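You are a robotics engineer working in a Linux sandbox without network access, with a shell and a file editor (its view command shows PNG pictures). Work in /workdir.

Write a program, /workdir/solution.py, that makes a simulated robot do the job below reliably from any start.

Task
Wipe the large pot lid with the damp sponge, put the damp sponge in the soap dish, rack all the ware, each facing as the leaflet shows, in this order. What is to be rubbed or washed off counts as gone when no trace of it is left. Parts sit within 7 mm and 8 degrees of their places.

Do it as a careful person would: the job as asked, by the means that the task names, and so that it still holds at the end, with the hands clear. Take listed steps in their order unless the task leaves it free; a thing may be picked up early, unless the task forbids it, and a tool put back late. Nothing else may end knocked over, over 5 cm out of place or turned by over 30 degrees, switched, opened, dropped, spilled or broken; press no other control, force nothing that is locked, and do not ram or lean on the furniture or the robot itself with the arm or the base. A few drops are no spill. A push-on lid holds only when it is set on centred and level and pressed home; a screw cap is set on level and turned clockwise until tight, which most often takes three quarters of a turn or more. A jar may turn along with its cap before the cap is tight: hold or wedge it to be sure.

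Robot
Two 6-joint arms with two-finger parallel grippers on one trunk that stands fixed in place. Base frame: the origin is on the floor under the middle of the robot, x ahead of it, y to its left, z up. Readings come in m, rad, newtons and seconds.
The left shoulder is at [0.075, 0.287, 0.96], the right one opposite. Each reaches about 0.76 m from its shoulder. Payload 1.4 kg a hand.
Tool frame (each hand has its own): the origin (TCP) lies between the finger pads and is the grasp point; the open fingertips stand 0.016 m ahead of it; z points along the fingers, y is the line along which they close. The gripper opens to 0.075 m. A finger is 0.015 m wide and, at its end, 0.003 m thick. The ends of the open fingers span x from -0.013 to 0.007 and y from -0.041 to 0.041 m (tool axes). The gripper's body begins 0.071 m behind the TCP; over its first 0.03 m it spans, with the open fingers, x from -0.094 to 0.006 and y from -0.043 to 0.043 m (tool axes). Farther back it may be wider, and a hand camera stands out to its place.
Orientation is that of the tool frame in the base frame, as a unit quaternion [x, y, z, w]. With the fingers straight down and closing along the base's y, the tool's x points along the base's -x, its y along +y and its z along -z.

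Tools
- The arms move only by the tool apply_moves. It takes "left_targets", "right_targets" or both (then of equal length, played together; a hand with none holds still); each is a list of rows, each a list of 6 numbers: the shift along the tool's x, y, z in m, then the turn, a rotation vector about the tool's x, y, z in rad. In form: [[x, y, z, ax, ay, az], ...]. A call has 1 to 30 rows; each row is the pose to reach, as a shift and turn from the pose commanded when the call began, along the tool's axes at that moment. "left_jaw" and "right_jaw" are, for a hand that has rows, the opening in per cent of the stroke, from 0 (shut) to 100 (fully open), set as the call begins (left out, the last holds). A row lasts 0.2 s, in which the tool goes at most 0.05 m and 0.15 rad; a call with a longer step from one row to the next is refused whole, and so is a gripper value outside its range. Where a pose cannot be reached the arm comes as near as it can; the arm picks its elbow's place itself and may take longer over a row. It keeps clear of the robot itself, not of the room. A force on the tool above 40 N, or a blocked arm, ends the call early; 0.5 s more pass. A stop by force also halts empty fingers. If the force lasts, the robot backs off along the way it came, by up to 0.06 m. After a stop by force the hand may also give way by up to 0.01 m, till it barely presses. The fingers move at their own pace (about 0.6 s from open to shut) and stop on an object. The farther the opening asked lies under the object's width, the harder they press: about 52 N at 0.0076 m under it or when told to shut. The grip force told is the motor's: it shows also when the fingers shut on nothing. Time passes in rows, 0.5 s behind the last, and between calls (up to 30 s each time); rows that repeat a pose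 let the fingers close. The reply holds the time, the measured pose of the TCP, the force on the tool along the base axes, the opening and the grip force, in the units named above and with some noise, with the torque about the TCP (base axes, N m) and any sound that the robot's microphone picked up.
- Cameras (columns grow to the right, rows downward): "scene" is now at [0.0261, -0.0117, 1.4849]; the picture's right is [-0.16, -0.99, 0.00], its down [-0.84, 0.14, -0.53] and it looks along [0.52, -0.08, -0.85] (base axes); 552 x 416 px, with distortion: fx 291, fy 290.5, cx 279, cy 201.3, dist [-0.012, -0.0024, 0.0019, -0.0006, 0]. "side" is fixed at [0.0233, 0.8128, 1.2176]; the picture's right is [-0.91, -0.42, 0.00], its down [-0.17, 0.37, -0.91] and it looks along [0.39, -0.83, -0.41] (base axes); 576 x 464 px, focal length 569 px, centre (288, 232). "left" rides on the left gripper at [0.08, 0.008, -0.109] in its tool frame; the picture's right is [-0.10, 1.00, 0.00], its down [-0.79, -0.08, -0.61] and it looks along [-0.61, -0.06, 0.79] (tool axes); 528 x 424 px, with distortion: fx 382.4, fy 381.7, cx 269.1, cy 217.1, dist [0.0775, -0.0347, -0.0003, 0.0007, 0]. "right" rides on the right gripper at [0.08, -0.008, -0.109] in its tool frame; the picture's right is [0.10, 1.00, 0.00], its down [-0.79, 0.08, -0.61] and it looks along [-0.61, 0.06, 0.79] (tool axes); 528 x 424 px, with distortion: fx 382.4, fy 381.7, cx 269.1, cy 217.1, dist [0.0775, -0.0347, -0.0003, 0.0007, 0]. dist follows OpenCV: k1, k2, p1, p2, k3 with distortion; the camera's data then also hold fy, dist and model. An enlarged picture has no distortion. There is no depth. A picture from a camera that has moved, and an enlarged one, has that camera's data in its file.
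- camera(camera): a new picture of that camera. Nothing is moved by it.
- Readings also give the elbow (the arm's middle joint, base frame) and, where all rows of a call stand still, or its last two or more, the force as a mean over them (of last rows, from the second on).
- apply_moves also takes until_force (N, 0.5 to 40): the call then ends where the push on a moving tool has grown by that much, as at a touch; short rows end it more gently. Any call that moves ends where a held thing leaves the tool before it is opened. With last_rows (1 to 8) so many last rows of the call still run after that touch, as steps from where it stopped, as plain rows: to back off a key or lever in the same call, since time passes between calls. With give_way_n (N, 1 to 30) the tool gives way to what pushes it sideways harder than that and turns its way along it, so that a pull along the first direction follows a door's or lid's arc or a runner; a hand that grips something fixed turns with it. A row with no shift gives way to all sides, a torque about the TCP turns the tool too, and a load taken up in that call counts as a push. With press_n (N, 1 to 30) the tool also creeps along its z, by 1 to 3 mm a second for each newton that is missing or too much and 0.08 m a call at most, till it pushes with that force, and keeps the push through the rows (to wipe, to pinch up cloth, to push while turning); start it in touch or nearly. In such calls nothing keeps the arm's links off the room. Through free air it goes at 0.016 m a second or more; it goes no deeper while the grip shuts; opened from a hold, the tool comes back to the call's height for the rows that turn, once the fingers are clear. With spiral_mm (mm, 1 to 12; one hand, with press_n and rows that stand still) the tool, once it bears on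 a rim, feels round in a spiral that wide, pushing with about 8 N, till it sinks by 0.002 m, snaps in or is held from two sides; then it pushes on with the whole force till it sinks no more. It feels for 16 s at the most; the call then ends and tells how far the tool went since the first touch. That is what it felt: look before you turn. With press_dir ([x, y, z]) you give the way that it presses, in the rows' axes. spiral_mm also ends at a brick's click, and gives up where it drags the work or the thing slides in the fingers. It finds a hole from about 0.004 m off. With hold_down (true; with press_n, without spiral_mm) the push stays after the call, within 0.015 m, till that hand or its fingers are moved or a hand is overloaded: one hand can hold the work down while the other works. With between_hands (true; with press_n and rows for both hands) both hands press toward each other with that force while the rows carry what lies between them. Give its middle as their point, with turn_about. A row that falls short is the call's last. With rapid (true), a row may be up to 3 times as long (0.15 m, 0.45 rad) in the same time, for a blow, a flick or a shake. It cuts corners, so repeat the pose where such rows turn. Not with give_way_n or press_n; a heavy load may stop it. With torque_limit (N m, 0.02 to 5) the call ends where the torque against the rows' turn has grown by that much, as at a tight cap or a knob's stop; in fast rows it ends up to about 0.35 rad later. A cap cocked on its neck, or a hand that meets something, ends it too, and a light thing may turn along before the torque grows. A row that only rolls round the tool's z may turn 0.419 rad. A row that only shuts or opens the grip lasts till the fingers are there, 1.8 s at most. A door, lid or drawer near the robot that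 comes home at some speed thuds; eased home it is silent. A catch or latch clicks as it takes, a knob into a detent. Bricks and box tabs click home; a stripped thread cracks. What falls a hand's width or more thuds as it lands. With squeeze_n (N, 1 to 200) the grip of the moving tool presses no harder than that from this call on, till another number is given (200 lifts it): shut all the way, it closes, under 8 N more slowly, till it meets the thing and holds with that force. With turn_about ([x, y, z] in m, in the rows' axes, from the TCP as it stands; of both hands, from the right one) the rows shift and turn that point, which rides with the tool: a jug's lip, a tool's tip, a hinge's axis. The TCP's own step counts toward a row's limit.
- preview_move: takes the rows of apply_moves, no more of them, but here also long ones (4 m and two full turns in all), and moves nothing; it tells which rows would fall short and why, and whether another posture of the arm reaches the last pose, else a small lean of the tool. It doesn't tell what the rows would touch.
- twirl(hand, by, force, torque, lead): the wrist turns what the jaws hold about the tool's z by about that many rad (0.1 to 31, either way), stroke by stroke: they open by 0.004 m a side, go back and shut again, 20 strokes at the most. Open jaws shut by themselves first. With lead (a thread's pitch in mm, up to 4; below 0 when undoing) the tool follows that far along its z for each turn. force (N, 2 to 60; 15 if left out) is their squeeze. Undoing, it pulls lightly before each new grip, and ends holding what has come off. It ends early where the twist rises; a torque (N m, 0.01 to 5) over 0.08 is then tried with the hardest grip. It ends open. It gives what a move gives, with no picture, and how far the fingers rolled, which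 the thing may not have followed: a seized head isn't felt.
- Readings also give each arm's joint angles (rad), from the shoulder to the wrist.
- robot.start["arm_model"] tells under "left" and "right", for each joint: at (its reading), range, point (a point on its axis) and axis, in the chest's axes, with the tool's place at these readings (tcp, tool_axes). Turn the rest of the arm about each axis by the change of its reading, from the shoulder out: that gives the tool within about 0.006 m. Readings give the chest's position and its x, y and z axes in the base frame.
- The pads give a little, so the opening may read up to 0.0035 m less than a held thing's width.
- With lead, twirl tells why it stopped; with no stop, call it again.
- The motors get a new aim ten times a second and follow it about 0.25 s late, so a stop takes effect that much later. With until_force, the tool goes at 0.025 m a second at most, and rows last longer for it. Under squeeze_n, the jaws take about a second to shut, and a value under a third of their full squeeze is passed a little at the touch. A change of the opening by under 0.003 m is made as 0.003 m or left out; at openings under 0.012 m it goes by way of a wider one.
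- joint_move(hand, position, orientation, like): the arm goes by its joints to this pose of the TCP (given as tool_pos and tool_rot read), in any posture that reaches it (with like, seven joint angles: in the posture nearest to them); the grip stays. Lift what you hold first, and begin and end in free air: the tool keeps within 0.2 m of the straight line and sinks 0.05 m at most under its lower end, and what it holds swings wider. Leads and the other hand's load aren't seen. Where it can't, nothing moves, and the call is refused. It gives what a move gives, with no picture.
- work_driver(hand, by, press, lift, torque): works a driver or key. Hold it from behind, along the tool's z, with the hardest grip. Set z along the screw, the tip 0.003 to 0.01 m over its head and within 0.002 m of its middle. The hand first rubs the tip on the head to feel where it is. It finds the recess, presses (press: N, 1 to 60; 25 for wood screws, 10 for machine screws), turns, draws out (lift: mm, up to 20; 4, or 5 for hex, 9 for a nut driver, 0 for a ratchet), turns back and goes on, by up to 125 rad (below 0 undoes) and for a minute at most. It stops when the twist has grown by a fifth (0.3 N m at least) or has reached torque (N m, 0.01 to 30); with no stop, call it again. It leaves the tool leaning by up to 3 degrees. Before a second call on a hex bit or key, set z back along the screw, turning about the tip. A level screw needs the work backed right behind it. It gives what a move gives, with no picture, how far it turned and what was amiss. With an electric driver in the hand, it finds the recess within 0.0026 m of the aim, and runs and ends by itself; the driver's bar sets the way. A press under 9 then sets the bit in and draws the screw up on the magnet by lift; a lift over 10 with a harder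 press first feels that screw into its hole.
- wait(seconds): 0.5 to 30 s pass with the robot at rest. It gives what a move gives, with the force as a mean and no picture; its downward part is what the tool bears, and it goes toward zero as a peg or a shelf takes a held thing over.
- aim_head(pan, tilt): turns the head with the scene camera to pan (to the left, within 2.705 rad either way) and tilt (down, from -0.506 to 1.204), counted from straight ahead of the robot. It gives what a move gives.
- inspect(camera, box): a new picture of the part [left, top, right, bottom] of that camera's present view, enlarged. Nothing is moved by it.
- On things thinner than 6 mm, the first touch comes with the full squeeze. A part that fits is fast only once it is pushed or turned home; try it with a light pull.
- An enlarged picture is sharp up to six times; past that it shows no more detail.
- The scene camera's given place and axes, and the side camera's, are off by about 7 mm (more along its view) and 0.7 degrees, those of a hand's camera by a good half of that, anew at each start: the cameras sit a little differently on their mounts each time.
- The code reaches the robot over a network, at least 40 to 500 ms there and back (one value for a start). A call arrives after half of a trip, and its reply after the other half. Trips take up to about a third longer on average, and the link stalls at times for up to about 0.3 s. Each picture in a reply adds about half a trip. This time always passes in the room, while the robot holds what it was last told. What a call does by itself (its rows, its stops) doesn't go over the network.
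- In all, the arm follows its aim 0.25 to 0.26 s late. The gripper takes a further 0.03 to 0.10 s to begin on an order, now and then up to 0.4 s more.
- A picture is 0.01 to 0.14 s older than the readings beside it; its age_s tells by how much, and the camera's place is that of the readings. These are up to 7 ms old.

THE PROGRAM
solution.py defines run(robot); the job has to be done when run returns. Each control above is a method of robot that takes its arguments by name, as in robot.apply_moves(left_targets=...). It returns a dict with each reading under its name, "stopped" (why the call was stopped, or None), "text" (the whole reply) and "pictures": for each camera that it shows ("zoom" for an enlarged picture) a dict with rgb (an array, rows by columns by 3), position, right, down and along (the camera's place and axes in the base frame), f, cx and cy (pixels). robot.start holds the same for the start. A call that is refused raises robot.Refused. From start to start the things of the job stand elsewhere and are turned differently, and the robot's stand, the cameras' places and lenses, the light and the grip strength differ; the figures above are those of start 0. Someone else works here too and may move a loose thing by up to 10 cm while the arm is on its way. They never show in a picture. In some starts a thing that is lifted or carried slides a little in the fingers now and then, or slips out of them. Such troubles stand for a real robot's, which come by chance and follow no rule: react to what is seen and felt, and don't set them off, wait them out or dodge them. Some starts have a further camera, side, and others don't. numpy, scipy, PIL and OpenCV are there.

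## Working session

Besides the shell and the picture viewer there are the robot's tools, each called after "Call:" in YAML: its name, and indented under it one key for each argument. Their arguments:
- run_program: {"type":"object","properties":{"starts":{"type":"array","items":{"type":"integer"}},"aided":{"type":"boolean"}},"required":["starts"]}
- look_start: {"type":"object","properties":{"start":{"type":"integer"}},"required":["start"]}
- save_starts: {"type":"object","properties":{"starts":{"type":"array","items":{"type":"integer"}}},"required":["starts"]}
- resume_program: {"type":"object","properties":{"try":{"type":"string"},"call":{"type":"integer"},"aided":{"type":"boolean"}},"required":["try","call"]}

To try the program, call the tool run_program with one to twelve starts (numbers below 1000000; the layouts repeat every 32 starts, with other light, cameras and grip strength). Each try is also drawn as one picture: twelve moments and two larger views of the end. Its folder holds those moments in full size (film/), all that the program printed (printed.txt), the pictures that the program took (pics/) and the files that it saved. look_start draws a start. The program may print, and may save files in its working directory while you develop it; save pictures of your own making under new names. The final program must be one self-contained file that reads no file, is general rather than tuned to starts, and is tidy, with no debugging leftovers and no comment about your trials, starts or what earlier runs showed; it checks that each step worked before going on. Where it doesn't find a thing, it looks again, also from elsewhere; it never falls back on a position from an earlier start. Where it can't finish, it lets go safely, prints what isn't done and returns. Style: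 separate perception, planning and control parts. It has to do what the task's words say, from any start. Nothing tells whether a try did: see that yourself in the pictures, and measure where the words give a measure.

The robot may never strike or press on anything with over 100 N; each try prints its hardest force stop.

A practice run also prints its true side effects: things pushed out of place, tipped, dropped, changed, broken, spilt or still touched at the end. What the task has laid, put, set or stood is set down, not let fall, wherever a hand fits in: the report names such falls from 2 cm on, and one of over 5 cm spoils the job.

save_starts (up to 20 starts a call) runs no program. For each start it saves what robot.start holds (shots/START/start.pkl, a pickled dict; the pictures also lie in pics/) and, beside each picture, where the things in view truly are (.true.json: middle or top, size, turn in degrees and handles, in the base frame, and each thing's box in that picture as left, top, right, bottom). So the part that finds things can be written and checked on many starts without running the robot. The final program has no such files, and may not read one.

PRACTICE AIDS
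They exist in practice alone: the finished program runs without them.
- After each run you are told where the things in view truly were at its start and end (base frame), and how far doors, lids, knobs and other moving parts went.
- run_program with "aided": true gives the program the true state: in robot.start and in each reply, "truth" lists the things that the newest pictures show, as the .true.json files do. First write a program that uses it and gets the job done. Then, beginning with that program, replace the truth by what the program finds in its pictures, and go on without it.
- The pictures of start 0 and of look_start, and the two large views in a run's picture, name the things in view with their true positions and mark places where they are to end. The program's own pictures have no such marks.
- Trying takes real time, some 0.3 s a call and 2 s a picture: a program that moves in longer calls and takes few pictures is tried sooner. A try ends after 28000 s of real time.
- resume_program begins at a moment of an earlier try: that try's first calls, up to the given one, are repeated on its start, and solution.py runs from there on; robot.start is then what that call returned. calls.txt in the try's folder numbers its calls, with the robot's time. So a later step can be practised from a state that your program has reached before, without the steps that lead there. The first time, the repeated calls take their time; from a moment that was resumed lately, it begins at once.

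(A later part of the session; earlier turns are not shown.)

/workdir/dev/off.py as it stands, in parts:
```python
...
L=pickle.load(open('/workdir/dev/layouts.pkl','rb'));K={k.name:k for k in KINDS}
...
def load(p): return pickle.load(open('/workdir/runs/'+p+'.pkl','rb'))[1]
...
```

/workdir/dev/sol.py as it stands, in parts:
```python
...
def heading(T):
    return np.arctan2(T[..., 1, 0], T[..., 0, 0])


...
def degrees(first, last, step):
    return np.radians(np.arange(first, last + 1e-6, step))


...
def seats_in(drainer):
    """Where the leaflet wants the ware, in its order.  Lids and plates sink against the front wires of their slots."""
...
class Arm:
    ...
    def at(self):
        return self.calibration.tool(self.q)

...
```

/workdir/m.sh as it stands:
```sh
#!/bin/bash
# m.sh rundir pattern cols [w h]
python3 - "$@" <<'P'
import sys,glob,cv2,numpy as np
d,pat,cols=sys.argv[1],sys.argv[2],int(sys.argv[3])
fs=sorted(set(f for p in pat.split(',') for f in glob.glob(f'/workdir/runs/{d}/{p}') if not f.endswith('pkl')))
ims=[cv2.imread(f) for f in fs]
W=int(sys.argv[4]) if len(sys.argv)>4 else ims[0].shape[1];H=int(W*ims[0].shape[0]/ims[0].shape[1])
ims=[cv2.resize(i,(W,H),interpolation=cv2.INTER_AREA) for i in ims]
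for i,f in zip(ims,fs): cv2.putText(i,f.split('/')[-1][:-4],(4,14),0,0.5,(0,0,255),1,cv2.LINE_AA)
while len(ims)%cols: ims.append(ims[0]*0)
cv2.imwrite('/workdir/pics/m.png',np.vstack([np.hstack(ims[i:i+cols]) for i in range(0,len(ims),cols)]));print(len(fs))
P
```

```bash
cd /workdir && cp -r src dev/src_ctx7 && grep -v '^   at ' runs/035_start23/log.txt | cut -c1-190 | sed -n 1,200p | grep -n -i -A60 'MOVE.*plate' | head -150
```

```text
53:MOVE left plate [670.9 538.7  -0. ] to [640.2 134.9  88.7] merit 1.95 lean 63 t 296 c188 w359 p29
54-   fit ying plate 0.80 [-1.6  1.4  2.5  6.6 -5.   0. ] d020
55-   fit ying plate 0.84 [-1.3  0.  -0.6  0.3  7.  -0. ] d021
56-  shut plate open 5.6 F [ 0.  -1.5  1.4] miss [ 0.3  1.6  3.9 14.9 -6.   9.6] [] t 319 c203 w374 p30
57-  lifted plate open 2.1 F [ 2.7 -0.5 -2. ] miss [-4.4  0.7 -6.3 -2.6 30.8 -0.9] [] t 321 c205 w377 p30
58-  hover plate open 2.1 F [ 2.5  0.4 -0.6] miss [-2.1  1.2 -3.7 11.8 22.9  6.1] [] t 328 c206 w385 p30
59-   fit held plate 0.44 [ -4.7   0.6  -1.7  17.4 -51.1  -1.1] d022
60-   sighted
61-  in plate open 2.4 F [-0.2  0.8 -0.3] miss [ 0.4  1.   1.9  0.5 -0.5 -1. ] ['2.2'] t 335 c214 w396 p31
62-  in plate open 4.2 F [-6.3  0.4  0.6] miss [-13.6  -1.4  -3.1 -14.8  62.9   2.5] ['14.0'] t 338 c215 w402 p31
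63-  hover plate open 2.4 F [ 2.4  1.  -1. ] miss [-0.4 -0.6  1.8 -6.7  0.3 -6.3] [] t 344 c220 w411 p31
64-   fit held plate 0.48 [ 1.3 -0.   2.3 -0.1  0.3  8.9] d024
65-   sighted 0.82 596 [ 0.1  2.8 -1.1 -0.8  2.   5.5]
66-  in plate open 2.4 F [0.3 0.4 0.1] miss [-0.  -0.4  1.1 -0.4  3.5  0.5] ['1.2'] t 350 c228 w423 p31
67-  in plate open 4.0 F [-5.7  0.3  2.6] miss [-8.9 -0.6 -4.2 -1.2 36.3  3.1] ['9.8'] t 353 c229 w429 p31
68-  call 230 apply_moves t 354.8 stopped in row 4 (left hand): the force on the tool changed by as much as was asked; the commanded pose now lies on the row's line, as far along as the tool go
69-  in plate open 4.6 F [-1.5  2.   4.7] miss [  0.4  -0.1  -3.3 -32.4   3.5  17.1] ['27.6'] t 355 c230 w431 p31
70-  hover plate open 2.2 F [ 2.3  0.6 -0.4] miss [-1.  -0.1 -3.3  4.8 15.8 -0. ] [] t 361 c236 w443 p31
71-   fit held plate 0.56 [  3.5   0.7  -0.1 -12.9   0.5  -7.8] d026
72-   sighted 0.89 713 [0.1 2.3 0.9 1.2 2.1 5.7]
73-  in plate open 2.2 F [-0.1 -0.2 -0.2] miss [ 1.1  0.7  5.7  0.8 -1.   1.8] ['5.8'] t 369 c245 w454 p32
74-  in plate open 3.3 F [-4.5  0.4 -1.2] miss [ -6.5  -2.1  -0.2 -10.3  29.4   0.2] ['6.8'] t 372 c246 w459 p32
75-  call 247 apply_moves t 374.1 stopped in row 7 (left hand): the force on the tool changed by as much as was asked; the commanded pose now lies on the row's line, as far along as the tool go
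76-  in plate open 4.3 F [-2.1  0.7  2.1] miss [  6.9  -4.    7.9 -29.7 -41.1   6.4] ['29.4'] t 374 c247 w463 p32
77-  call 251 apply_moves t 375.8 stopped in row 3 (left hand): the held thing left the tool; the commanded pose is now the measured one ['stopped in row 3 (left hand): the held thing left the 
78-TROUBLE no clear way for the arm t 377 c252 w493 p39 <lambda>>rack_one>carry>put>go>route
79-survey seated 13 MISSING d029 t 393 c266 w520 p42
80-survey seated 13 MISSING d030 t 401 c268 w525 p43
81-survey seated 13 MISSING d031 t 404 c270 w530 p43
82-survey seated 13 MISSING d032 t 408 c272 w534 p44
83-survey seated 13 MISSING d033 t 417 c275 w542 p44
84-survey seated 13 MISSING d034 t 421 c277 w547 p45
85-survey seated 13 MISSING d035 t 425 c279 w553 p46
86-SAVED c280 call 280 t 430.2 wall 556
87:MOVE right plate [ 694.2 -483.8    0. ] to [441.4 413.    0. ] merit 2.19 lean 63 t 430 c280 w566 p49
88-   fit ying plate 0.85 [-0.4  2.1  2.2 -7.9 -6.3  0. ] d036
89-   fit ying plate 0.88 [-1.1 -1.6  1.4 -3.7  1.1 -0. ] d037
90-  shut plate open 5.7 F [-0.5  0.5  1.4] miss [  3.8  -0.6   7.6  -1.7 -39.6  13.4] [] t 446 c288 w579 p50
91-  lifted plate open 2.2 F [ 1.4 -2.3 -2.6] miss [-0.1  0.6 -3.9 12.4 15.2 -6.9] [] t 449 c290 w583 p50
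92-  hover plate open 1.8 F [ 0.3 -0.1 -0.7] miss [-10.5   0.2  -4.5  -1.5  10.    2.9] [] t 460 c292 w598 p50
93-   fit held plate 0.67 [ 4.7  0.9  0.8 -8.5 52.7 -4.1] d038
94-  in plate open 3.2 F [-1.6 -1.9  1.5] miss [  1.1   3.2   7.2  22.4 -15.    9. ] ['8.0'] t 470 c300 w613 p51
95-  out plate open 12.2 F [ 0.9  1.3 -1.1] miss [ 2.4  5.7 -0.2  2.5 -3.5  8.6] [] t 472 c302 w616 p51
96-survey seated 13 MISSING d039 t 484 c312 w632 p53
97-SAVED c312 call 312 t 483.6 wall 632
98:MOVE right plate [442.4 415.1  -0. ] to [640.2 134.9  88.7] merit 2.05 lean 63 t 484 c312 w634 p54
99-   fit ying plate 0.80 [-1.2  1.3 -0.4 -1.1  4.2  0. ] d040
100-   fit ying plate 0.76 [ 0.2  1.2  2.3  1.  -3.4  0. ] d041
101-TROUBLE the fingers do not get round the plate t 506 c323 w652 p54 <lambda>>rack_one>carry>take>grasp
102-survey seated 13 MISSING d043 t 522 c339 w681 p57
103-SAVED c339 call 339 t 522.5 wall 681
104:MOVE left plate [443.2 417.4  -0. ] to [640.2 134.9  88.7] merit 1.86 lean 63 t 522 c339 w686 p58
105-   fit ying plate 0.78 [-2.1  1.1 -1.7  2.2 -1.7 -0. ] d044
106-   fit ying plate 0.82 [ 1.6 -1.6 -0.6 -3.   4.3  0. ] d045
107-  shut plate open 6.5 F [-1.2 -1.   0.8] miss [  1.1  -1.2   2.  -13.6 -11.    1.4] [] t 541 c351 w699 p59
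108-  lifted plate open 2.2 F [ 1.1  1.3 -1.2] miss [ -1.   -2.6   0.7 -16.4   4.2   2.9] [] t 544 c353 w704 p59
109-  call 354 apply_moves t 547.3 stopped in row 13 (left hand): the held thing left the tool; the commanded pose is now the measured one ['heard: thud', 'stopped in row 13 (left hand): the hel
110-TROUBLE the left arm was stopped on its way t 547 c354 w709 p59 <lambda>>rack_one>carry>put>go>travel
111-survey seated 13 MISSING d047 t 554 c369 w726 p61
112-SAVED c369 call 369 t 554.4 wall 726
113:MOVE right plate [437.3 384.1  -0. ] to [640.2 134.9  88.7] merit 2.10 lean 63 t 554 c369 w728 p62
114-   fit ying plate 0.80 [-0.4 -0.1  1.4  5.7 -0.5 -0. ] d048
115-   fit ying plate 0.79 [ 2.7 -1.3 -0.3 -1.4  0.7 -0. ] d049
116-  shut plate open 6.7 F [-0.1  0.6  1. ] miss [ 1.4 -0.2 -1.   1.9  1.8  0.1] [] t 580 c383 w748 p63
117-  lifted plate open 2.2 F [-0.2 -0.7 -1.5] miss [  0.5  -4.   -7.1 -22.6  13.8  -2.8] [] t 583 c385 w754 p63
118-  hover plate open 2.2 F [ 4.1  1.9 -0.5] miss [ 13.4  -9.4   6.3 -16.1 -46.9 -25.3] [] t 588 c386 w763 p63
119-   fit held plate 0.54 [-3.3 -4.9 -5.  60.9  0.1  3.4] d050
120-   sighted
121-  call 395 apply_moves t 596.3 stopped in row 4 (right hand): the force on the tool changed by as much as was asked; the commanded pose now lies on the row's line, as far along as the tool g
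122-  in plate open 5.6 F [ 0.6 -4.1  3.9] miss [  9.9  -2.9  11.4  15.5 -55.8   1.8] ['33.1'] t 596 c395 w785 p63
123-  hover plate open 2.7 F [4.4 0.8 0.2] miss [  8.1  -0.3   8.   11.5 -48.3  -3.8] [] t 601 c401 w795 p63
124-   fit held plate 0.26 [ -1.   -9.1  -0.1 125.5   0.4  -1.1] d052
125-   sighted
126-  call 405 apply_moves t 604.0 stopped in row 1 (right hand): the held thing left the tool; the commanded pose is now the measured one ['stopped in row 1 (right hand): the held thing left th
127-  in plate open 0.0 F [ 0.2 -0.3  1. ] miss [ 1.  -0.7  2.7 -0.1 -9.5 -1.1] ['3.0'] t 609 c410 w810 p64
128-TROUBLE the plate is not in the fingers t 609 c410 w810 p64 <lambda>>rack_one>carry>put>lower>check_grip
129-survey seated 12 MISSING d054 t 623 c427 w835 p67
130-survey seated 12 MISSING d055 t 631 c429 w841 p67
131-survey seated 12 MISSING d056 t 634 c431 w846 p68
132-survey seated 12 MISSING d057 t 638 c433 w851 p68
133-survey seated 12 MISSING d058 t 647 c436 w859 p69
134-survey seated 12 MISSING d059 t 651 c438 w864 p69
135-survey seated 12 MISSING d060 t 655 c440 w870 p70
136-SAVED c441 call 441 t 660.2 wall 874
137:MOVE right plate [ 686.8 -321.3    0. ] to [401.4 413.    0. ] merit 2.19 lean 63 t 660 c441 w883 p75
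138-   fit ying plate 0.79 [ 0.4  1.7  0.7 -1.8 -6.8  0. ] d061
139-   fit ying plate 0.80 [ 0.3 -1.   0.6  0.4  0.3  0. ] d062
140-  shut plate open 6.1 F [-1.7 -0.1  2.7] miss [  2.7  -0.8   3.8   5.  -15.5   3.1] [] t 675 c448 w895 p75
141-  lifted plate open 4.3 F [ 2.1  0.2 -1.7] miss [-0.9  0.  -4.1  7.2 16.8 -6.2] [] t 678 c450 w899 p75
142-  hover plate open 4.2 F [ 0.6 -1.2  0. ] miss [ -1.7  -2.   -4.  -15.9   3.9   3.6] [] t 686 c452 w911 p75
143-   fit held plate 0.75 [   2.2   14.6  -11.  -213.8   61.7    9.7] d063
144-  hover plate open 4.2 F [-1.1 -2.6 -0.7] miss [ -0.9  -1.5  -3.5 -16.    5.2   6.5] [] t 689 c455 w917 p76
145-   fit held plate 0.59 [ 4.5  0.  -1.5  3.5 49.7 -3.3] d064
146-  in plate open 5.1 F [-1.  -3.1  3.8] miss [  8.2  14.6  27.1  94.4 -38.   -5.4] ['31.8'] t 699 c464 w935 p76
147-  hover plate open 4.6 F [ 1.   3.9 -1.7] miss [ 1.  -0.4 -1.6 -0.5  0.4  4.4] [] t 705 c469 w945 p76
148-   fit held plate 0.68 [ -4.4  -0.5  -8.8   2.9 -48.2   5.3] d066
149-TROUBLE there is no way to the place of the plate t 705 c471 w948 p77 <lambda>>rack_one>carry>put>way_to
150-  hover plate open 4.6 F [ 2.   3.7 -1. ] miss [ 0.7 -0.9 -3.2 -9.4  4.7 -1.8] [] t 711 c477 w958 p77
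151-   fit held plate 0.72 [ 0.8  0.1  0.9  0.   0.2 -0.2] d068
152-  in plate open 5.1 F [-1.3 -3.1  4.3] miss [  6.3  13.2  27.   91.3 -28.8  -6.5] ['30.7'] t 721 c486 w972 p77
153-  hover plate open 4.6 F [-0.9 -0.6 -2.4] miss [-0.4  0.1 -0.1 -0.1  7.  -1.4] [] t 726 c491 w981 p77
154-   fit held plate 0.72 [ -1.8   0.6   2.5 -13.7  -2.1  -1.1] d070
155-  in plate open 5.4 F [-1.8 -2.6  3.7] miss [  6.9  12.3  24.3  83.1 -44.4  -6.9] ['28.1'] t 736 c500 w995 p78
156-  hover plate open 4.8 F [-2.  -1.8 -0.5] miss [  2.6  -0.1   1.9   1.4 -10.1  -9.6] [] t 742 c505 w1004 p78
157-   fit held plate 0.72 [ 5.4  1.  -0.3 -5.7 49.7 -2.8] d072
158-  in plate open 6.1 F [-1.7 -3.7  4.3] miss [  6.1  12.2  20.5  76.2 -34.1  -6.7] ['24.6'] t 750 c511 w1014 p78
159-  call 515 apply_moves t 752.6 None ['right hand out of reach, approached as far as the arm can: row 1 (row 1: the arm is stretc']
160-  out plate open 12.2 F [ 1.5  1.6 -0.5] miss [  0.6   0.3  -4.6 104.2 -47.8   3.4] [] t 755 c516 w1021 p78
161-survey seated 12 MISSING d074 t 767 c527 w1034 p80
162-SAVED c527 call 527 t 767.1 wall 1034
163:MOVE right plate [407.  409.8  -0. ] to [590.1 137.6  88.7] merit 2.28 lean 63 t 767 c527 w1035 p81
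164-   fit ying plate 0.82 [-0.2 -1.1 -0.4  1.2  1.2 -0. ] d075
165-   fit ying plate 0.79 [ 1.5 -0.4  0.2 -0.3  1.1  0. ] d076
166-  shut plate open 6.5 F [-0.5  0.9 -0.6] miss [  0.4   0.8   1.    3.7 -11.    5.1] [] t 791 c539 w1053 p82
167-  lifted plate open 1.9 F [ 1.8  2.9 -2.4] miss [ -1.   -2.9  -7.4 -29.    1.9   7.7] [] t 795 c541 w1058 p82
168-  hover plate open 1.9 F [-3.  -0.8 -0.1] miss [-1.6  0.9 -1.  -1.2 -3.3  5.6] [] t 800 c542 w1066 p82
169-   fit held plate 0.52 [-0.5 -3.7 -1.8 50.5  0.1  1. ] d077
170-   sighted
171-  in plate open 2.2 F [2.1 1.3 0.3] miss [-0.   1.2  1.   8.9 -9.2  6. ] ['1.6'] t 808 c551 w1084 p82
172-  in plate open 2.2 F [-3.2 -0.8  0.4] miss [-1.8  0.6  1.   8.9  1.3  3.8] ['2.1'] t 809 c552 w1086 p82
173-  in plate open 2.2 F [-2.   3.5  7.1] miss [  1.9  12.3  24.8  72.6 -79.2  51.1] ['27.7'] t 812 c553 w1091 p82
174-  hover plate open 2.2 F [ 3.5  1.7 -0.6] miss [ 0.   2.   1.6  9.6 -7.3  5.3] [] t 817 c558 w1104 p83
175-   fit held plate 0.50 [  7.8   0.8   0.9  -8.4  54.2 -10. ] d079
176-   sighted
177-  in plate open 2.2 F [-0.2 -0.1  0.2] miss [-0.6 -1.1  1.7 -0.9  0.7 -3.2] ['2.1'] t 822 c564 w1117 p83
178-  in plate open 2.2 F [-4.   0.2 -1.2] miss [-5.9  0.8  0.7  7.9 25.7  7.5] ['6.0'] t 824 c565 w1120 p83
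179-  in plate open 2.2 F [-1.4  0.6  5.6] miss [-4.7  8.9 14.9 52.7 -7.1 42. ] ['18.0'] t 826 c566 w1125 p83
180-  hover plate open 2.2 F [-2.4 -1.3 -1.6] miss [ 1.3 -2.6  1.3 -1.7 -7.2 -4.4] [] t 831 c571 w1137 p83
181-   fit held plate 0.54 [-1.   0.3 -0.2 -1.9  1.2 -0.6] d081
182-   sighted
183-  in plate open 2.2 F [ 0.4  0.2 -0.3] miss [-0.7 -0.5 -0.7 -3.4  6.1 -1.4] ['1.1'] t 837 c578 w1149 p84
184-  in plate open 2.2 F [-2.7 -0.1 -0.8] miss [-1.   0.4 -0.  -1.7 -1.8 -0.5] ['1.0'] t 838 c579 w1151 p84
185-  in plate open 2.2 F [0.4 3.3 7. ] miss [  1.9   9.3  22.7  60.  -69.9  45.2] ['24.6'] t 840 c580 w1156 p84
186-  hover plate open 2.2 F [ 2.7  1.8 -1.1] miss [ 0.4  0.7  1.3  4.  -3.2  9.9] [] t 845 c585 w1167 p84
187-   fit held plate 0.54 [  1.3   0.1  -1.  -11.2   0.    0.3] d083
188-   sighted
189-  in plate open 2.2 F [ 1.2 -0.3 -0.5] miss [-0.7 -1.2 -1.1 -5.2  4.8  1.5] ['1.7'] t 850 c591 w1179 p84
190-  in plate open 2.4 F [-4.4 -1.  -0.9] miss [-10.    1.9  -4.3   5.4  51.9  13.7] ['11.1'] t 852 c592 w1184 p84
191-  in plate open 3.0 F [-2.7 -3.1  6.3] miss [-8.8  4.   8.1 35.7 51.9 19.5] ['12.6'] t 854 c593 w1189 p84
192-TROUBLE the plate does not go into its place t 857 c597 w1197 p84 <lambda>>rack_one>carry>put
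193-  hover plate open 2.2 F [ 0.5  1.3 -1.1] miss [ 0.1 -0.6 -3.5 -7.6 12.7 -1.5] [] t 863 c602 w1206 p84
194-   fit held plate 0.62 [ -5.    3.3   2.8 -53.1 -53.4   0.2] d086
195-  call 611 apply_moves t 872.5 None ['right hand out of reach, approached as far as the arm can: row 16 (row 16: the arm would m']
196-  in plate open 2.5 F [-1.7 -1.8  3. ] miss [  4.1   6.4  27.2  59.1 -36.1  -0.5] ['28.3'] t 872 c611 w1218 p85
197-  out plate open 12.3 F [ 0.   1.  -0.4] miss [  2.1   3.3  15.6  21.2 -15.4   5.8] [] t 882 c618 w1232 p85
198-survey seated 12 MISSING d088 t 894 c629 w1246 p87
199-SAVED c629 call 629 t 893.6 wall 1246
200:MOVE left plate [417.2 179.4  -0. ] to [590.1 137.6  88.7] merit 2.15 lean 63 t 894 c629 w1247 p88
```

```bash
cd /workdir && ./m.sh 035_start23 'd022*,d023*,d024*,d025*,d026*,d027*' 1 1500
```

```text
6
```

View /workdir/pics/m.png

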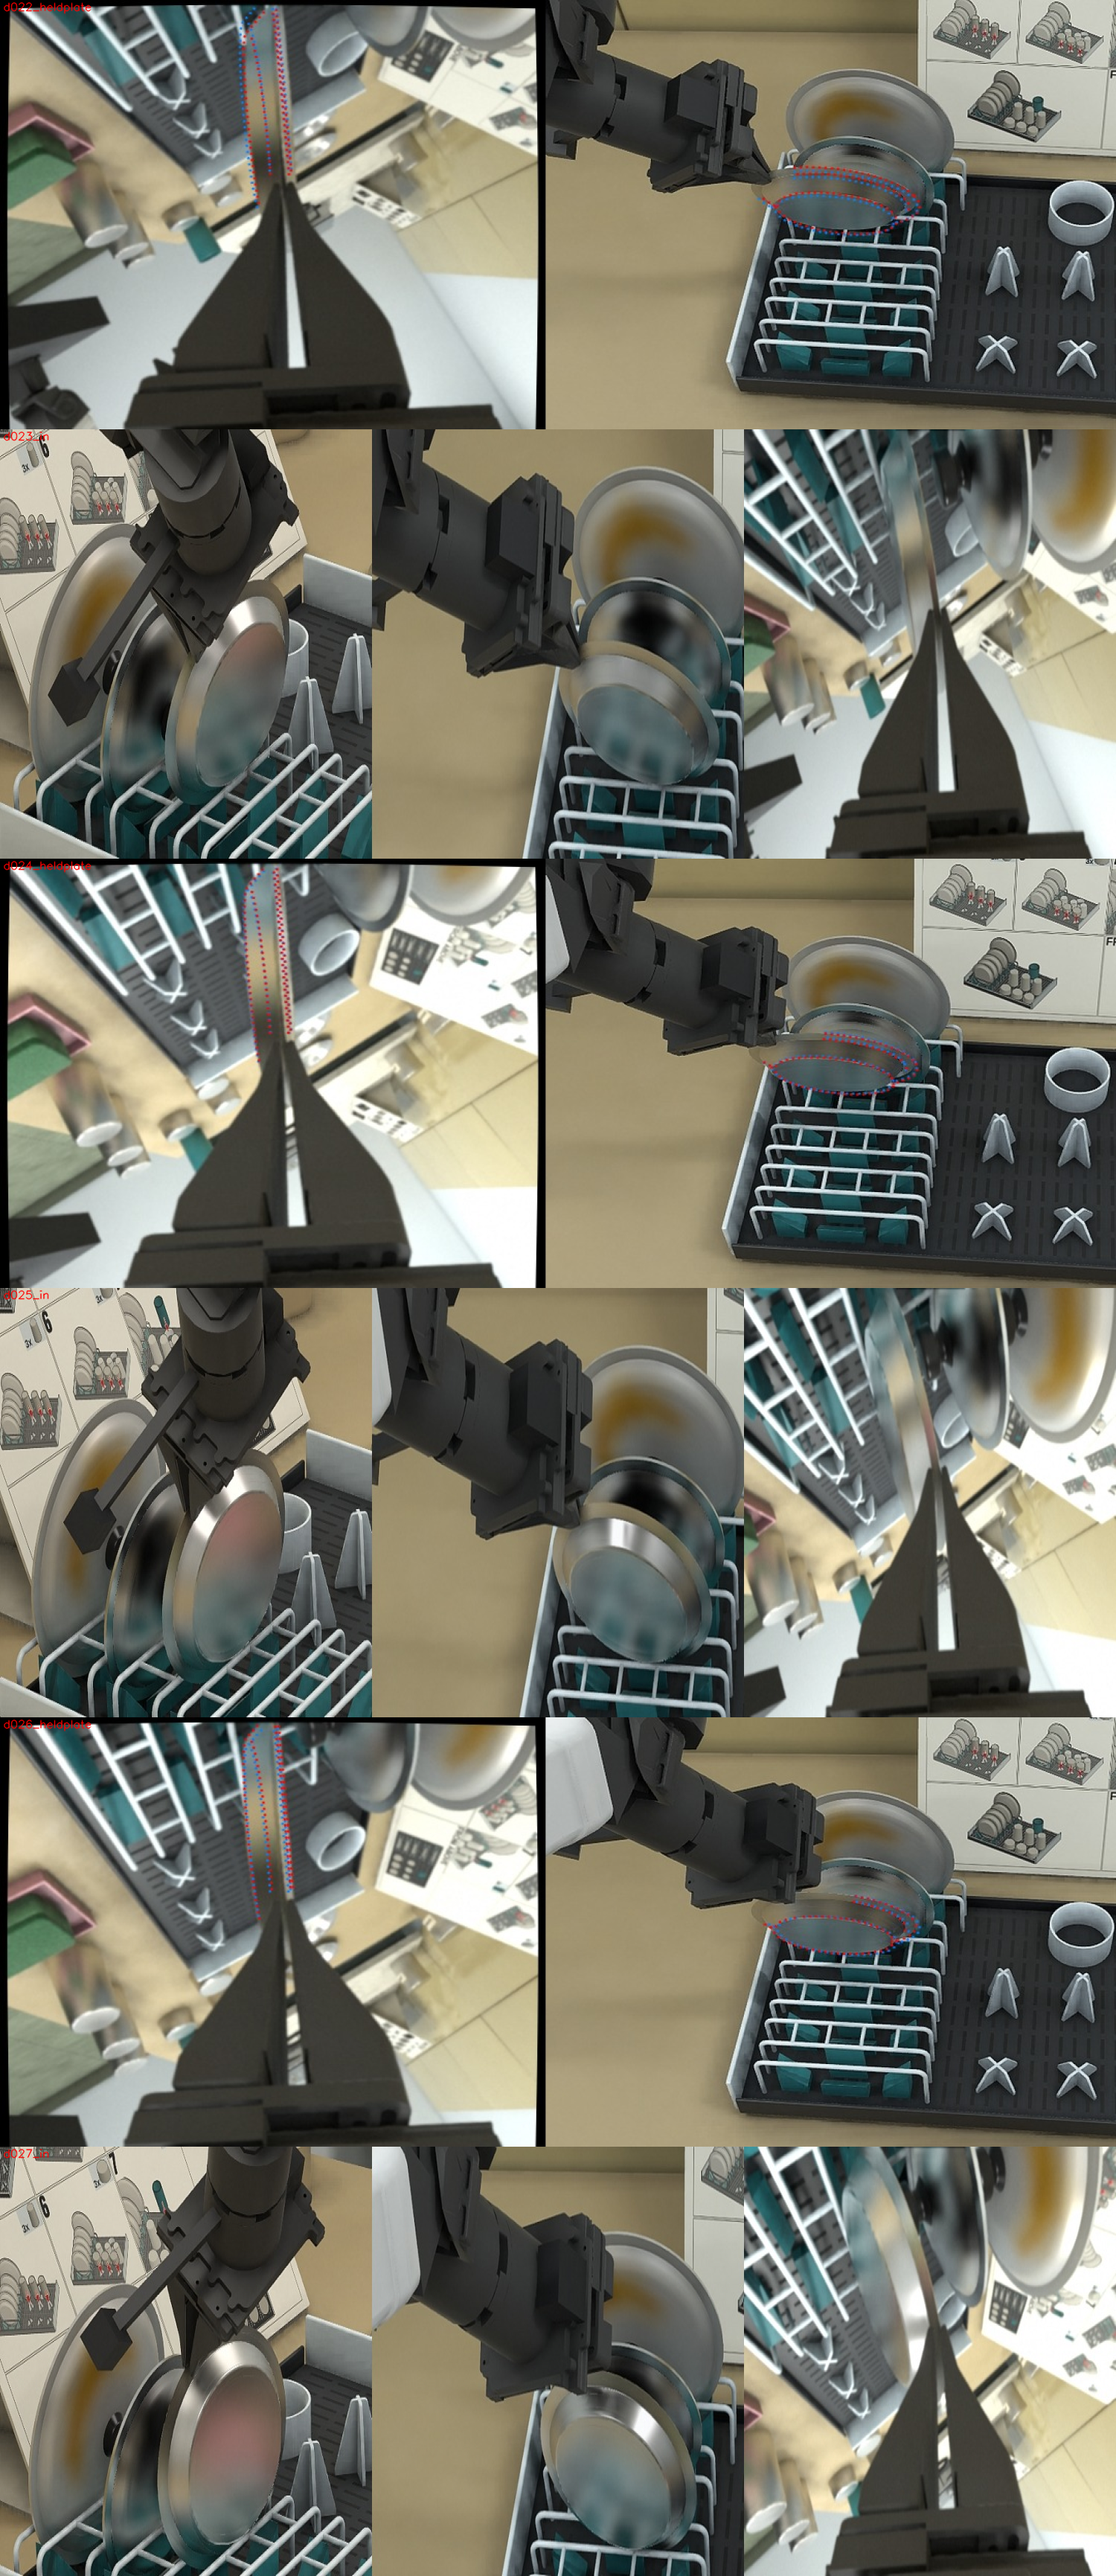

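```bash
cd /workdir && ls shots/0 shots/0/pics | head -30; python3 - <<'P'
import json
d=json.load(open('/workdir/shots/16/pics/000_scene.true.json')) if __import__('os').path.exists('/workdir/shots/16/pics/000_scene.true.json') else None
print(json.dumps(d)[:2500])
P
cd dev && python3 - <<'P'
from off import *
for s in range(32):
    d=L[s][0]; seats=seats_in(d)
    print(s, (d[:2,3]*1000).round(), round(np.degrees(heading(d))), 'lid', (seats[0].at[:2,3]*1000).round(), 'plate', (seats[2].at[:2,3]*1000).round(), 'front', round(FR[s]*1000))
P
```

```text
shots/0:
pics
start.pkl

shots/0/pics:
000_left.json
000_left.png
000_right.json
000_right.png
000_scene.json
000_scene.png
000_side.json
000_side.png
null
0 [ 608. -129.] -1 lid [731. -10.] plate [591.  -8.] front 292
1 [655.  11.] 0 lid [775. 132.] plate [635. 131.] front 355
2 [623.  -5.] 1 lid [741. 119.] plate [601. 116.] front 303
3 [610.  52.] 2 lid [727. 177.] plate [587. 172.] front 306
4 [ 575. -158.] -1 lid [697. -38.] plate [557. -37.] front 263
5 [628. -53.] -1 lid [751.  66.] plate [611.  69.] front 316
6 [661.  48.] 8 lid [763. 185.] plate [625. 165.] front 311
7 [593.  -5.] -2 lid [718. 111.] plate [578. 116.] front 305
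8 [574. -47.] -5 lid [705.  63.] plate [566.  75.] front 238
9 [568. -68.] 0 lid [689.  52.] plate [549.  53.] front 266
10 [602. -98.] 1 lid [721.  25.] plate [581.  23.] front 304
11 [635. -11.] 0 lid [755. 111.] plate [615. 110.] front 311
12 [686.  -6.] 0 lid [807. 115.] plate [667. 116.] front 306
13 [580. -47.] 2 lid [696.  78.] plate [556.  73.] front 274
14 [ 631. -102.] -5 lid [761.   8.] plate [622.  20.] front 299
15 [611.   5.] 3 lid [726. 131.] plate [586. 124.] front 301
16 [ 692. -113.] -1 lid [813.   7.] plate [674.   8.] front 352
17 [622. -44.] -1 lid [744.  74.] plate [605.  77.] front 306
18 [660. -16.] -173 lid [ 554. -150.] plate [ 693. -134.] front 308
19 [561. -67.] 0 lid [681.  55.] plate [541.  54.] front 267
20 [589.  42.] 4 lid [701. 170.] plate [562. 161.] front 249
21 [698.  20.] -2 lid [822. 137.] plate [682. 141.] front 340
22 [607. -51.] 2 lid [724.  74.] plate [584.  69.] front 251
23 [653.  13.] -3 lid [780. 127.] plate [640. 135.] front 309
24 [610.  -5.] 1 lid [729. 118.] plate [589. 116.] front 306
25 [611. -44.] 0 lid [732.  77.] plate [592.  77.] front 315
26 [619. -60.] -1 lid [741.  60.] plate [602.  62.] front 279
27 [547.  57.] 1 lid [667. 179.] plate [527. 178.] front 263
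28 [ 558. -159.] -1 lid [681. -40.] plate [541. -37.] front 258
29 [654. -55.] 0 lid [775.  66.] plate [636.  66.] front 354
30 [632. -51.] -4 lid [761.  61.] plate [622.  71.] front 314
31 [642. -91.] -2 lid [767.  25.] plate [628.  30.] front 306
```

```bash
cd /workdir && ls runs/035_start23/pics | head -60; ls runs | tail -40
```

```text
000_left.json
000_left.png
000_right.json
000_right.png
000_scene.json
000_scene.png
000_side.json
000_side.png
004_scene.json
004_scene.png
005_zoom.json
005_zoom.png
006_zoom.json
006_zoom.png
007_zoom.json
007_zoom.png
008_zoom.json
008_zoom.png
009_zoom.json
009_zoom.png
010_zoom.json
010_zoom.png
011_zoom.json
011_zoom.png
012_zoom.json
012_zoom.png
013_zoom.json
013_zoom.png
016_left.json
016_left.png
019_left.json
019_left.png
021_left.json
021_left.png
024_left.json
024_left.png
026_left.json
026_left.png
030_left.json
030_left.png
034_left.json
034_left.png
040_right.json
040_right.png
044_right.json
044_right.png
047_right.json
047_right.png
050_right.json
050_right.png
054_right.json
054_right.png
058_right.json
058_right.png
061_right.json
061_right.png
067_left.json
067_left.png
069_left.json
069_left.png
022_start0
023_start0
024_start0
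025_start0
026_start0
027_start0
028_start0
029_start0
030_start0
031_start0
032_start0
033_start0
033_start1
033_start2
033_start3
034_start0
034_start1
034_start10
034_start11
034_start2
034_start3
034_start4
034_start5
034_start6
034_start7
034_start8
034_start9
035_start12
035_start13
035_start14
035_start15
035_start17
035_start19
035_start20
035_start22
035_start23
035_start24
035_start25
035_start26
tmp
```

```bash
cd /workdir && ./m.sh 035_start23/pics '01[69]_left.png,02[146]_left.png,03[04]_left.png,04[047]_right.png,05[048]_right.png,061_right.png' 4 528; find shots -name '*.true.json' | head -3; cat dev/rackm.py | head -40
```

```text
14
from vis import *
G=dict(wy=0.225,wt=0.003,wx=0.14,wz=0.045,floor=0.012,
 **{f'x{i}':x for i,x in enumerate([0.125,0.101,0.062,0.039,-0.001,-0.024,-0.051,-0.074,-0.102,-0.125])},
 sy=0.121,h0=0.093,h1=0.078,h2=0.078,z0=0.058,z1=0.058,z2=0.058,r=0.002,cr=0.007,
 c0=0.016,c1=0.047,c2=0.015,c3=0.044,c4=0.016,c5=0.048,
 py=-0.098,pd=0.078,tx=0.0,sx=-0.092,tb=0.025,tt=0.006,th=0.062,sb=0.027,stt=0.012,sh=0.034,ft=0.0015,fz=0.016,
 rx=0.092,rr=0.034,rh=0.04)
def rack(g):
    P=[];r=g['r'];f=g['floor']
    for i in range(10):
        k=min(i//2,2);x=g[f'x{i}'];h=g[f'h{k}'];z=g[f'z{k}'];c=g['cr'];y=g['sy']
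        for s in(-1,1):
            P+=[rod([x,y,z],[x,y+s*(h-c),z],r),rod([x,y+s*(h-c),z],[x,y+s*(h-c*0.3),z-c*0.3],r),rod([x,y+s*(h-c*0.3),z-c*0.3],[x,y+s*h,z-c],r),rod([x,y+s*h,z-c],[x,y+s*h,f],r)]
        if i%2 and i<9:
            for s in(-1,1):
                for cc in(g[f'c{2*k}'],g[f'c{2*k+1}']): P.append(rod([x,y+s*cc,z],[g[f'x{i+1}'],y+s*cc,g[f'z{min(k+1,2)}']],r))
    for x,b,t,h in((g['tx'],g['tb'],g['tt'],g['th']),(g['sx'],g['sb'],g['stt'],g['sh'])):
        for j in(-1,0,1):
            fin=np.array([[s*w,e*g['ft'],z] for s in(-1,1) for e in(-1,1) for w,z in((b,f),(b,g['fz']),(t,h))])
            for a in(1,-1): P.append(fin@rot([0,0,a*np.pi/4]).T+[x,g['py']+j*g['pd'],0])
    P.append(np.vstack([circle(g['rr'],z,32,(g['rx'],g['py'])) for z in(f,g['rh'])]))
    for s in(-1,1):
        for xs in((-g['wx'],0),(0,g['wx'])): P.append(box(xs,(s*g['wy'],s*(g['wy']-g['wt'])),(f,g['wz'])))
    ground=[box(xs,ys,(f,)) for xs in((-0.14,-0.047),(-0.047,0.047),(0.047,0.14)) for ys in((-0.22,-0.11),(-0.11,0),(0,0.11),(0.11,0.22))]
    return P,ground
def fingers(view,hand):
    m=np.zeros((view.h,view.w),np.uint8)
    for poly in([(160,172),(190,172),(190,424),(0,424),(0,335),(110,235)],[(362,156),(395,156),(440,225),(528,270),(528,424),(385,424)],[(275,355),(528,345),(528,424),(275,424)]):
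        p=np.array(poly)
        if hand=='right': p[:,0]=538-p[:,0]
        cv2.fillPoly(m,[p],1)
    view.block|=m>0
```

View /workdir/pics/m.png

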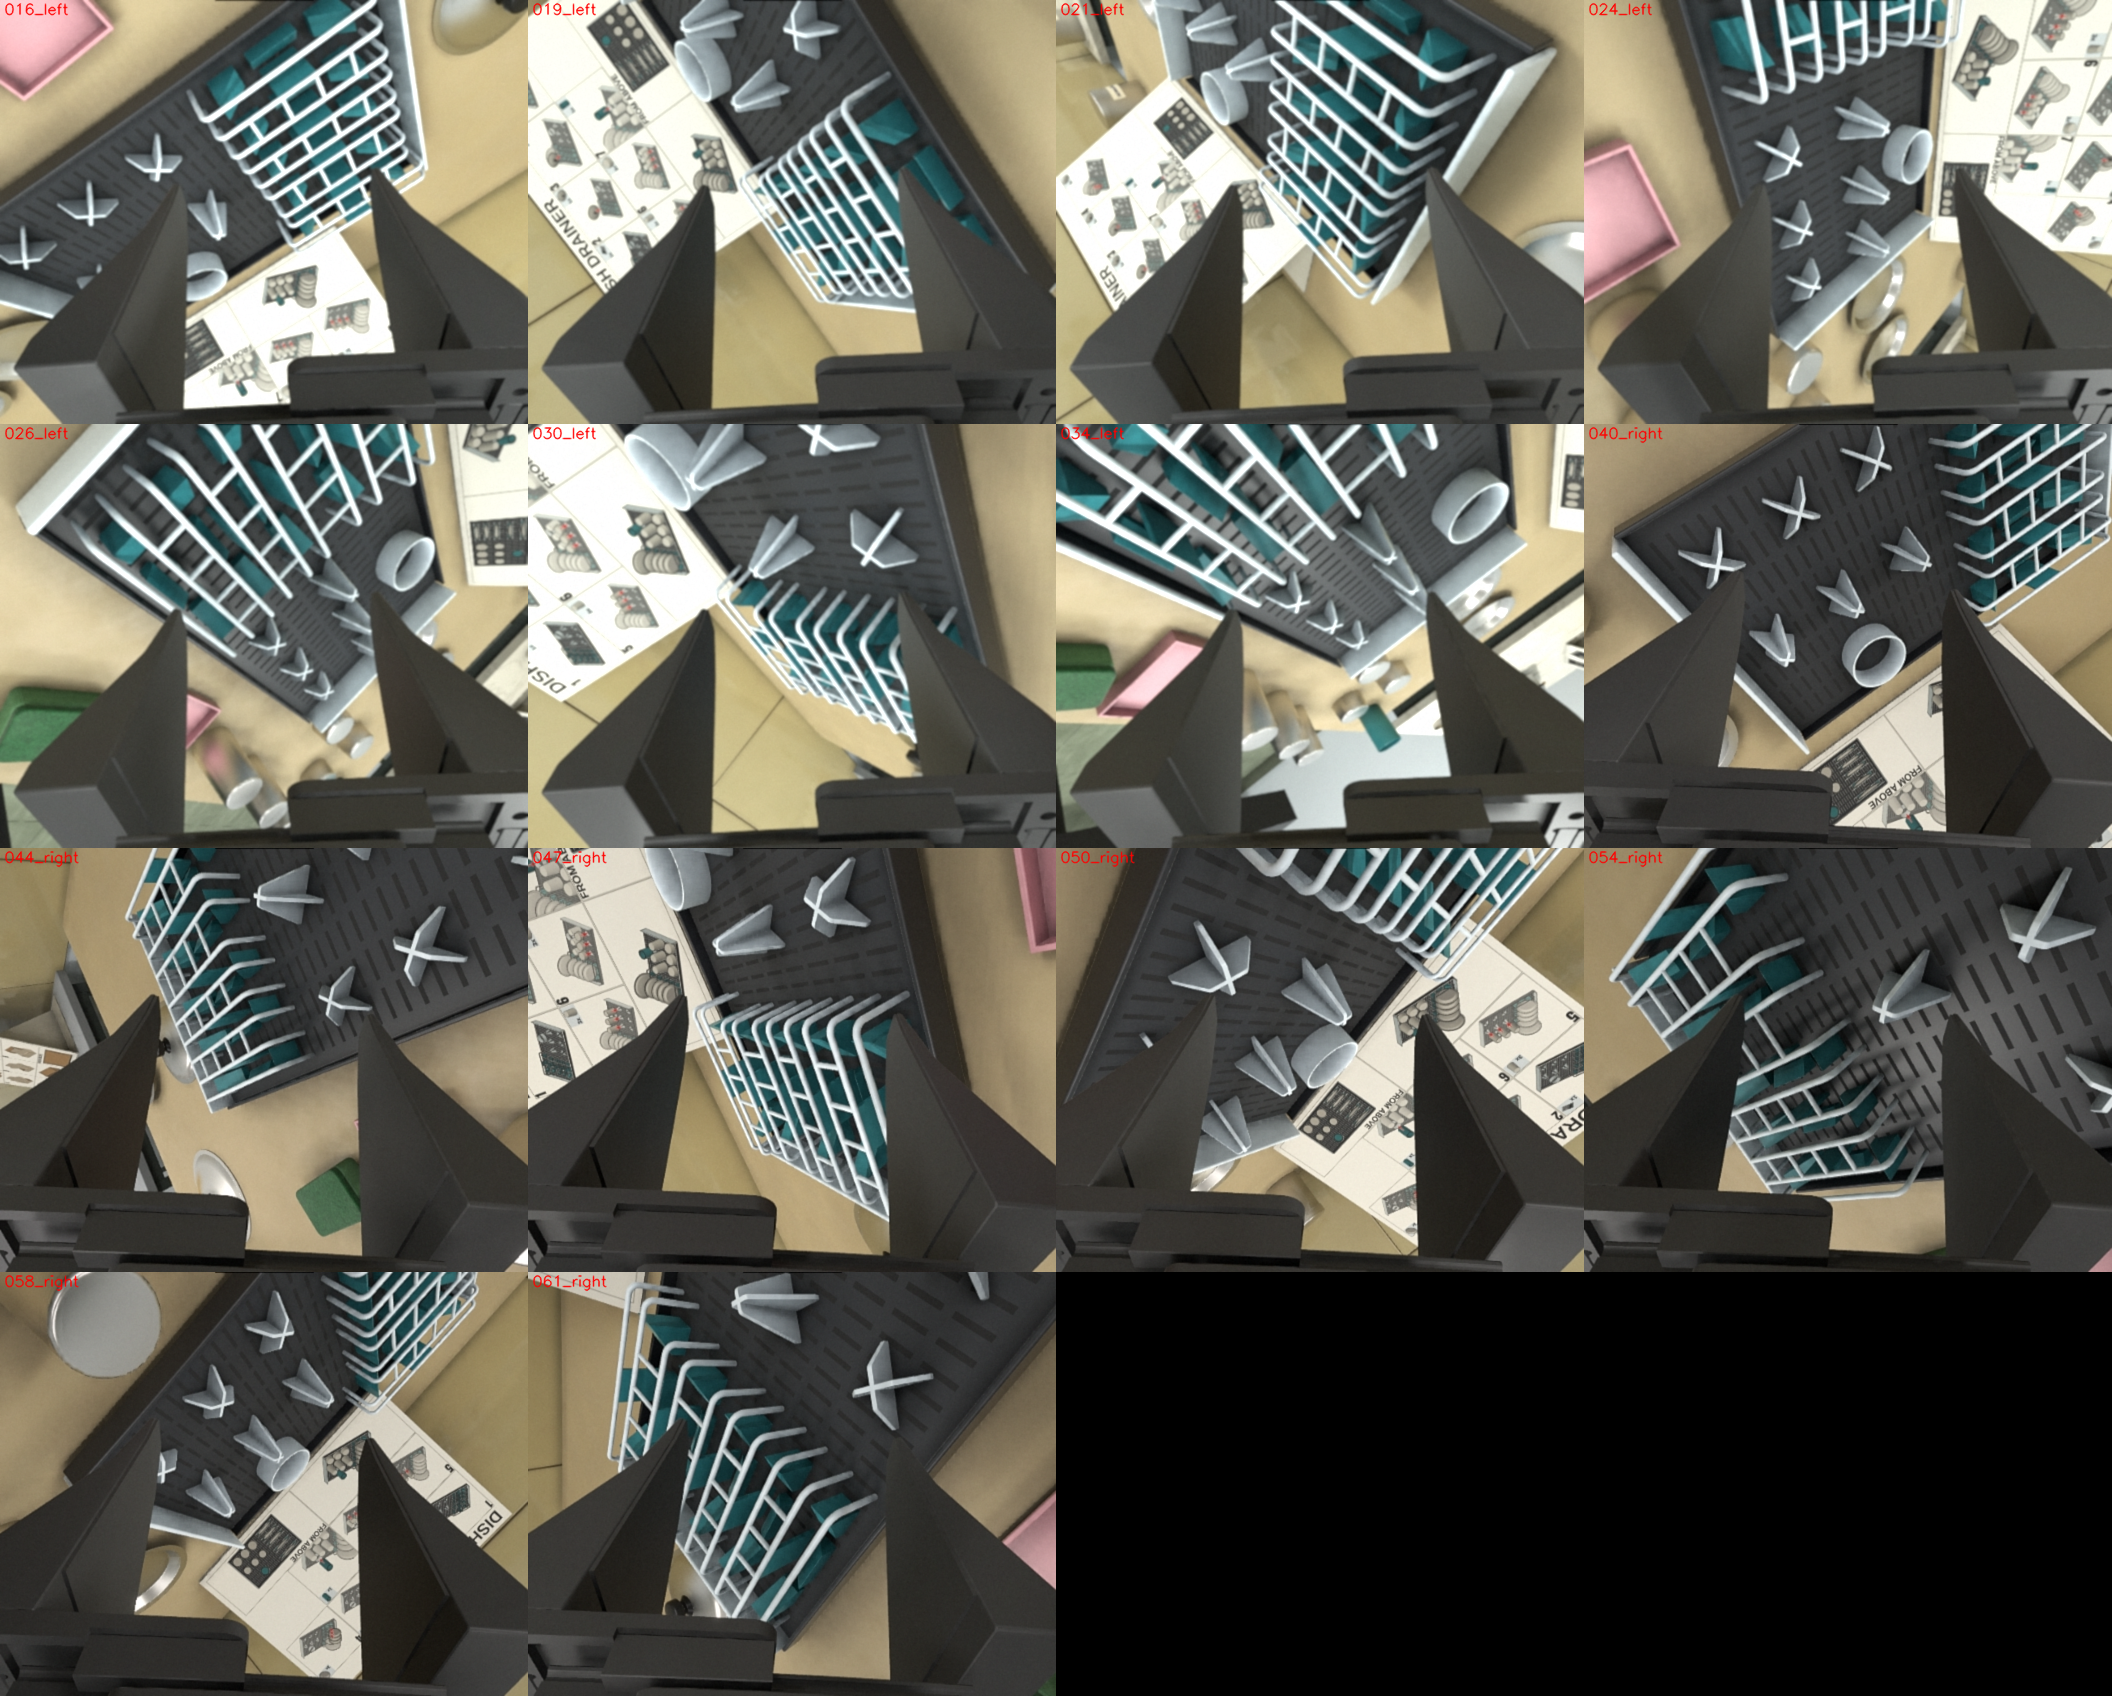

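```bash
cd /workdir && find . -name '*true*' | head -3; f=$(find . -name '*scene*true*' | head -1); python3 -c "
import json,sys
d=json.load(open('$f'));print(json.dumps(d)[:3000])"; ls runs/035_start13/*.pkl | grep '/c' | head -3; head -20 runs/035_start13/log.txt | cut -c1-160; grep -n 'MOVE' runs/035_start13/log.txt | head -3
```

```text
runs/035_start13/c139.pkl
runs/035_start13/c176.pkl
runs/035_start13/c218.pkl
survey seated 14  d001 t 7 c22 w26 p5
   at cutlery cup [ 415.  -566.9   -0. ] 0
   at soap dish [346.  -12.6   0. ] -76
   at sponge [336.4 150.5  -0. ] 62
   at bowl [ 366.6 -431.    -0. ] 0
   at bowl [ 495.4 -358.6   -0. ] 1
   at large lid [401.2 329.2   0. ] 140
   at tumbler [ 371.2 -131.4   -0. ] -1
   at tumbler [ 342.6 -235.4   -0. ] -4
   at tumbler [ 363.3 -334.7   -0. ] -2
   at bowl [ 500.1 -454.5   -0. ] 1
   at small lid [694.1 299.1   0. ] 0
   at plate [628.2 492.4  -0. ] 0
   at plate [ 544.8 -595.9    0. ] 1
   at plate [ 630.6 -411.8    0. ] 0
MOVE left sponge [336.4 150.5  -0. ] to [346.  -12.6   2. ] merit 1.85 lean 0 t 123 c56 w119 p13
   fit ying sponge 0.91 [ -0.7  -3.2  -1.5 -17.7   6.4  -1.9] d002
   fit ying sponge 0.87 [ -0.9  -0.4   0.4 -17.5   9.7   7.9] d003
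  shut sponge open 38.6 F [-0.1  0.3  1.5] miss [-0.4  0.2 -0.4 -3.   0.7  2.9] [] t 144 c69 w144 p14
  lifted sponge open 35.6 F [ 0.2 -0.5 -0.6] miss [-2.8  1.8 -0.   5.4 12.1  2.1] [] t 147 c71 w158 p14
16:MOVE left sponge [336.4 150.5  -0. ] to [346.  -12.6   2. ] merit 1.85 lean 0 t 123 c56 w119 p13
26:MOVE left large lid [401.2 329.2   0. ] to [696.3  78.3 104. ] merit 2.96 lean 39 t 164 c95 w212 p18
41:MOVE left small lid [694.1 299.1   0. ] to [568.8 272.8   0. ] merit 2.11 lean 45 t 221 c139 w275 p23Traceback (most recent call last):
  File "<string>", line 3, in <module>
    d=json.load(open(''));print(json.dumps(d)[:3000])
                ~~~~^^^^
FileNotFoundError: [Errno 2] No such file or directory: ''
```

Call:
save_starts:
  starts: [16,18]

```text
shots/16: start.pkl, 
shots/18: start.pkl, 
```

```bash
cd /workdir && find shots/16 shots/18; python3 - <<'P'
import json,glob
for f in glob.glob('/workdir/shots/18/**/*true*',recursive=True)[:1]:
    print(f, json.dumps(json.load(open(f)))[:3000])
P
```

```text
shots/16
shots/16/start.pkl
shots/16/pics
shots/16/pics/000_scene.png
shots/16/pics/000_left.json
shots/16/pics/000_left.png
shots/16/pics/000_scene.json
shots/16/pics/000_right.png
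shots/16/pics/000_side.json
shots/16/pics/000_right.json
shots/16/pics/000_side.png
shots/18
shots/18/start.pkl
shots/18/pics
shots/18/pics/000_scene.png
shots/18/pics/000_left.json
shots/18/pics/000_left.png
shots/18/pics/000_scene.json
shots/18/pics/000_right.png
shots/18/pics/000_side.json
shots/18/pics/000_right.json
shots/18/pics/000_side.png
```

Call:
look_start:
  start: 18

```text
t: 0.0
left_tool_pos: [0.2852, 0.1741, 1.001]
left_tool_rot: [0.004, 1.0, -0.004, 0.002]
left_wrist_force: [0.2, -0.5, 0.2]
left_wrist_torque: [0.0, 0.01, -0.02]
left_opening: 0.0749
left_grip_force: 0.0
left_joint angles: [0.435, 0.091, 0.0, 1.646, 1.398, 1.564, 0.426]
left_elbow: [0.1002, 0.2811, 1.223]
right_tool_pos: [0.2888, -0.4138, 0.9703]
right_tool_rot: [0.004, 1.0, -0.002, -0.005]
right_wrist_force: [-1.0, 0.5, -0.8]
right_wrist_torque: [0.0, 0.01, 0.02]
right_opening: 0.0749
right_grip_force: 0.0
right_joint angles: [-0.393, 0.098, 0.0, 1.763, 1.29, 1.578, -0.384]
right_elbow: [0.102, -0.3169, 1.2228]
chest position: [-0.0001, -0.0, 0.9599]
chest axes: [[1.0, 0.0004, 0.0], [-0.0004, 1.0, 0.0], [0.0, 0.0, 1.0]]
head pan, tilt: [-0.098, 1.011]
pictures: runs/037_start18/pics/000_scene.png, runs/037_start18/pics/000_right.png, runs/037_start18/pics/000_left.png, runs/037_start18/pics/000_side.png
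```

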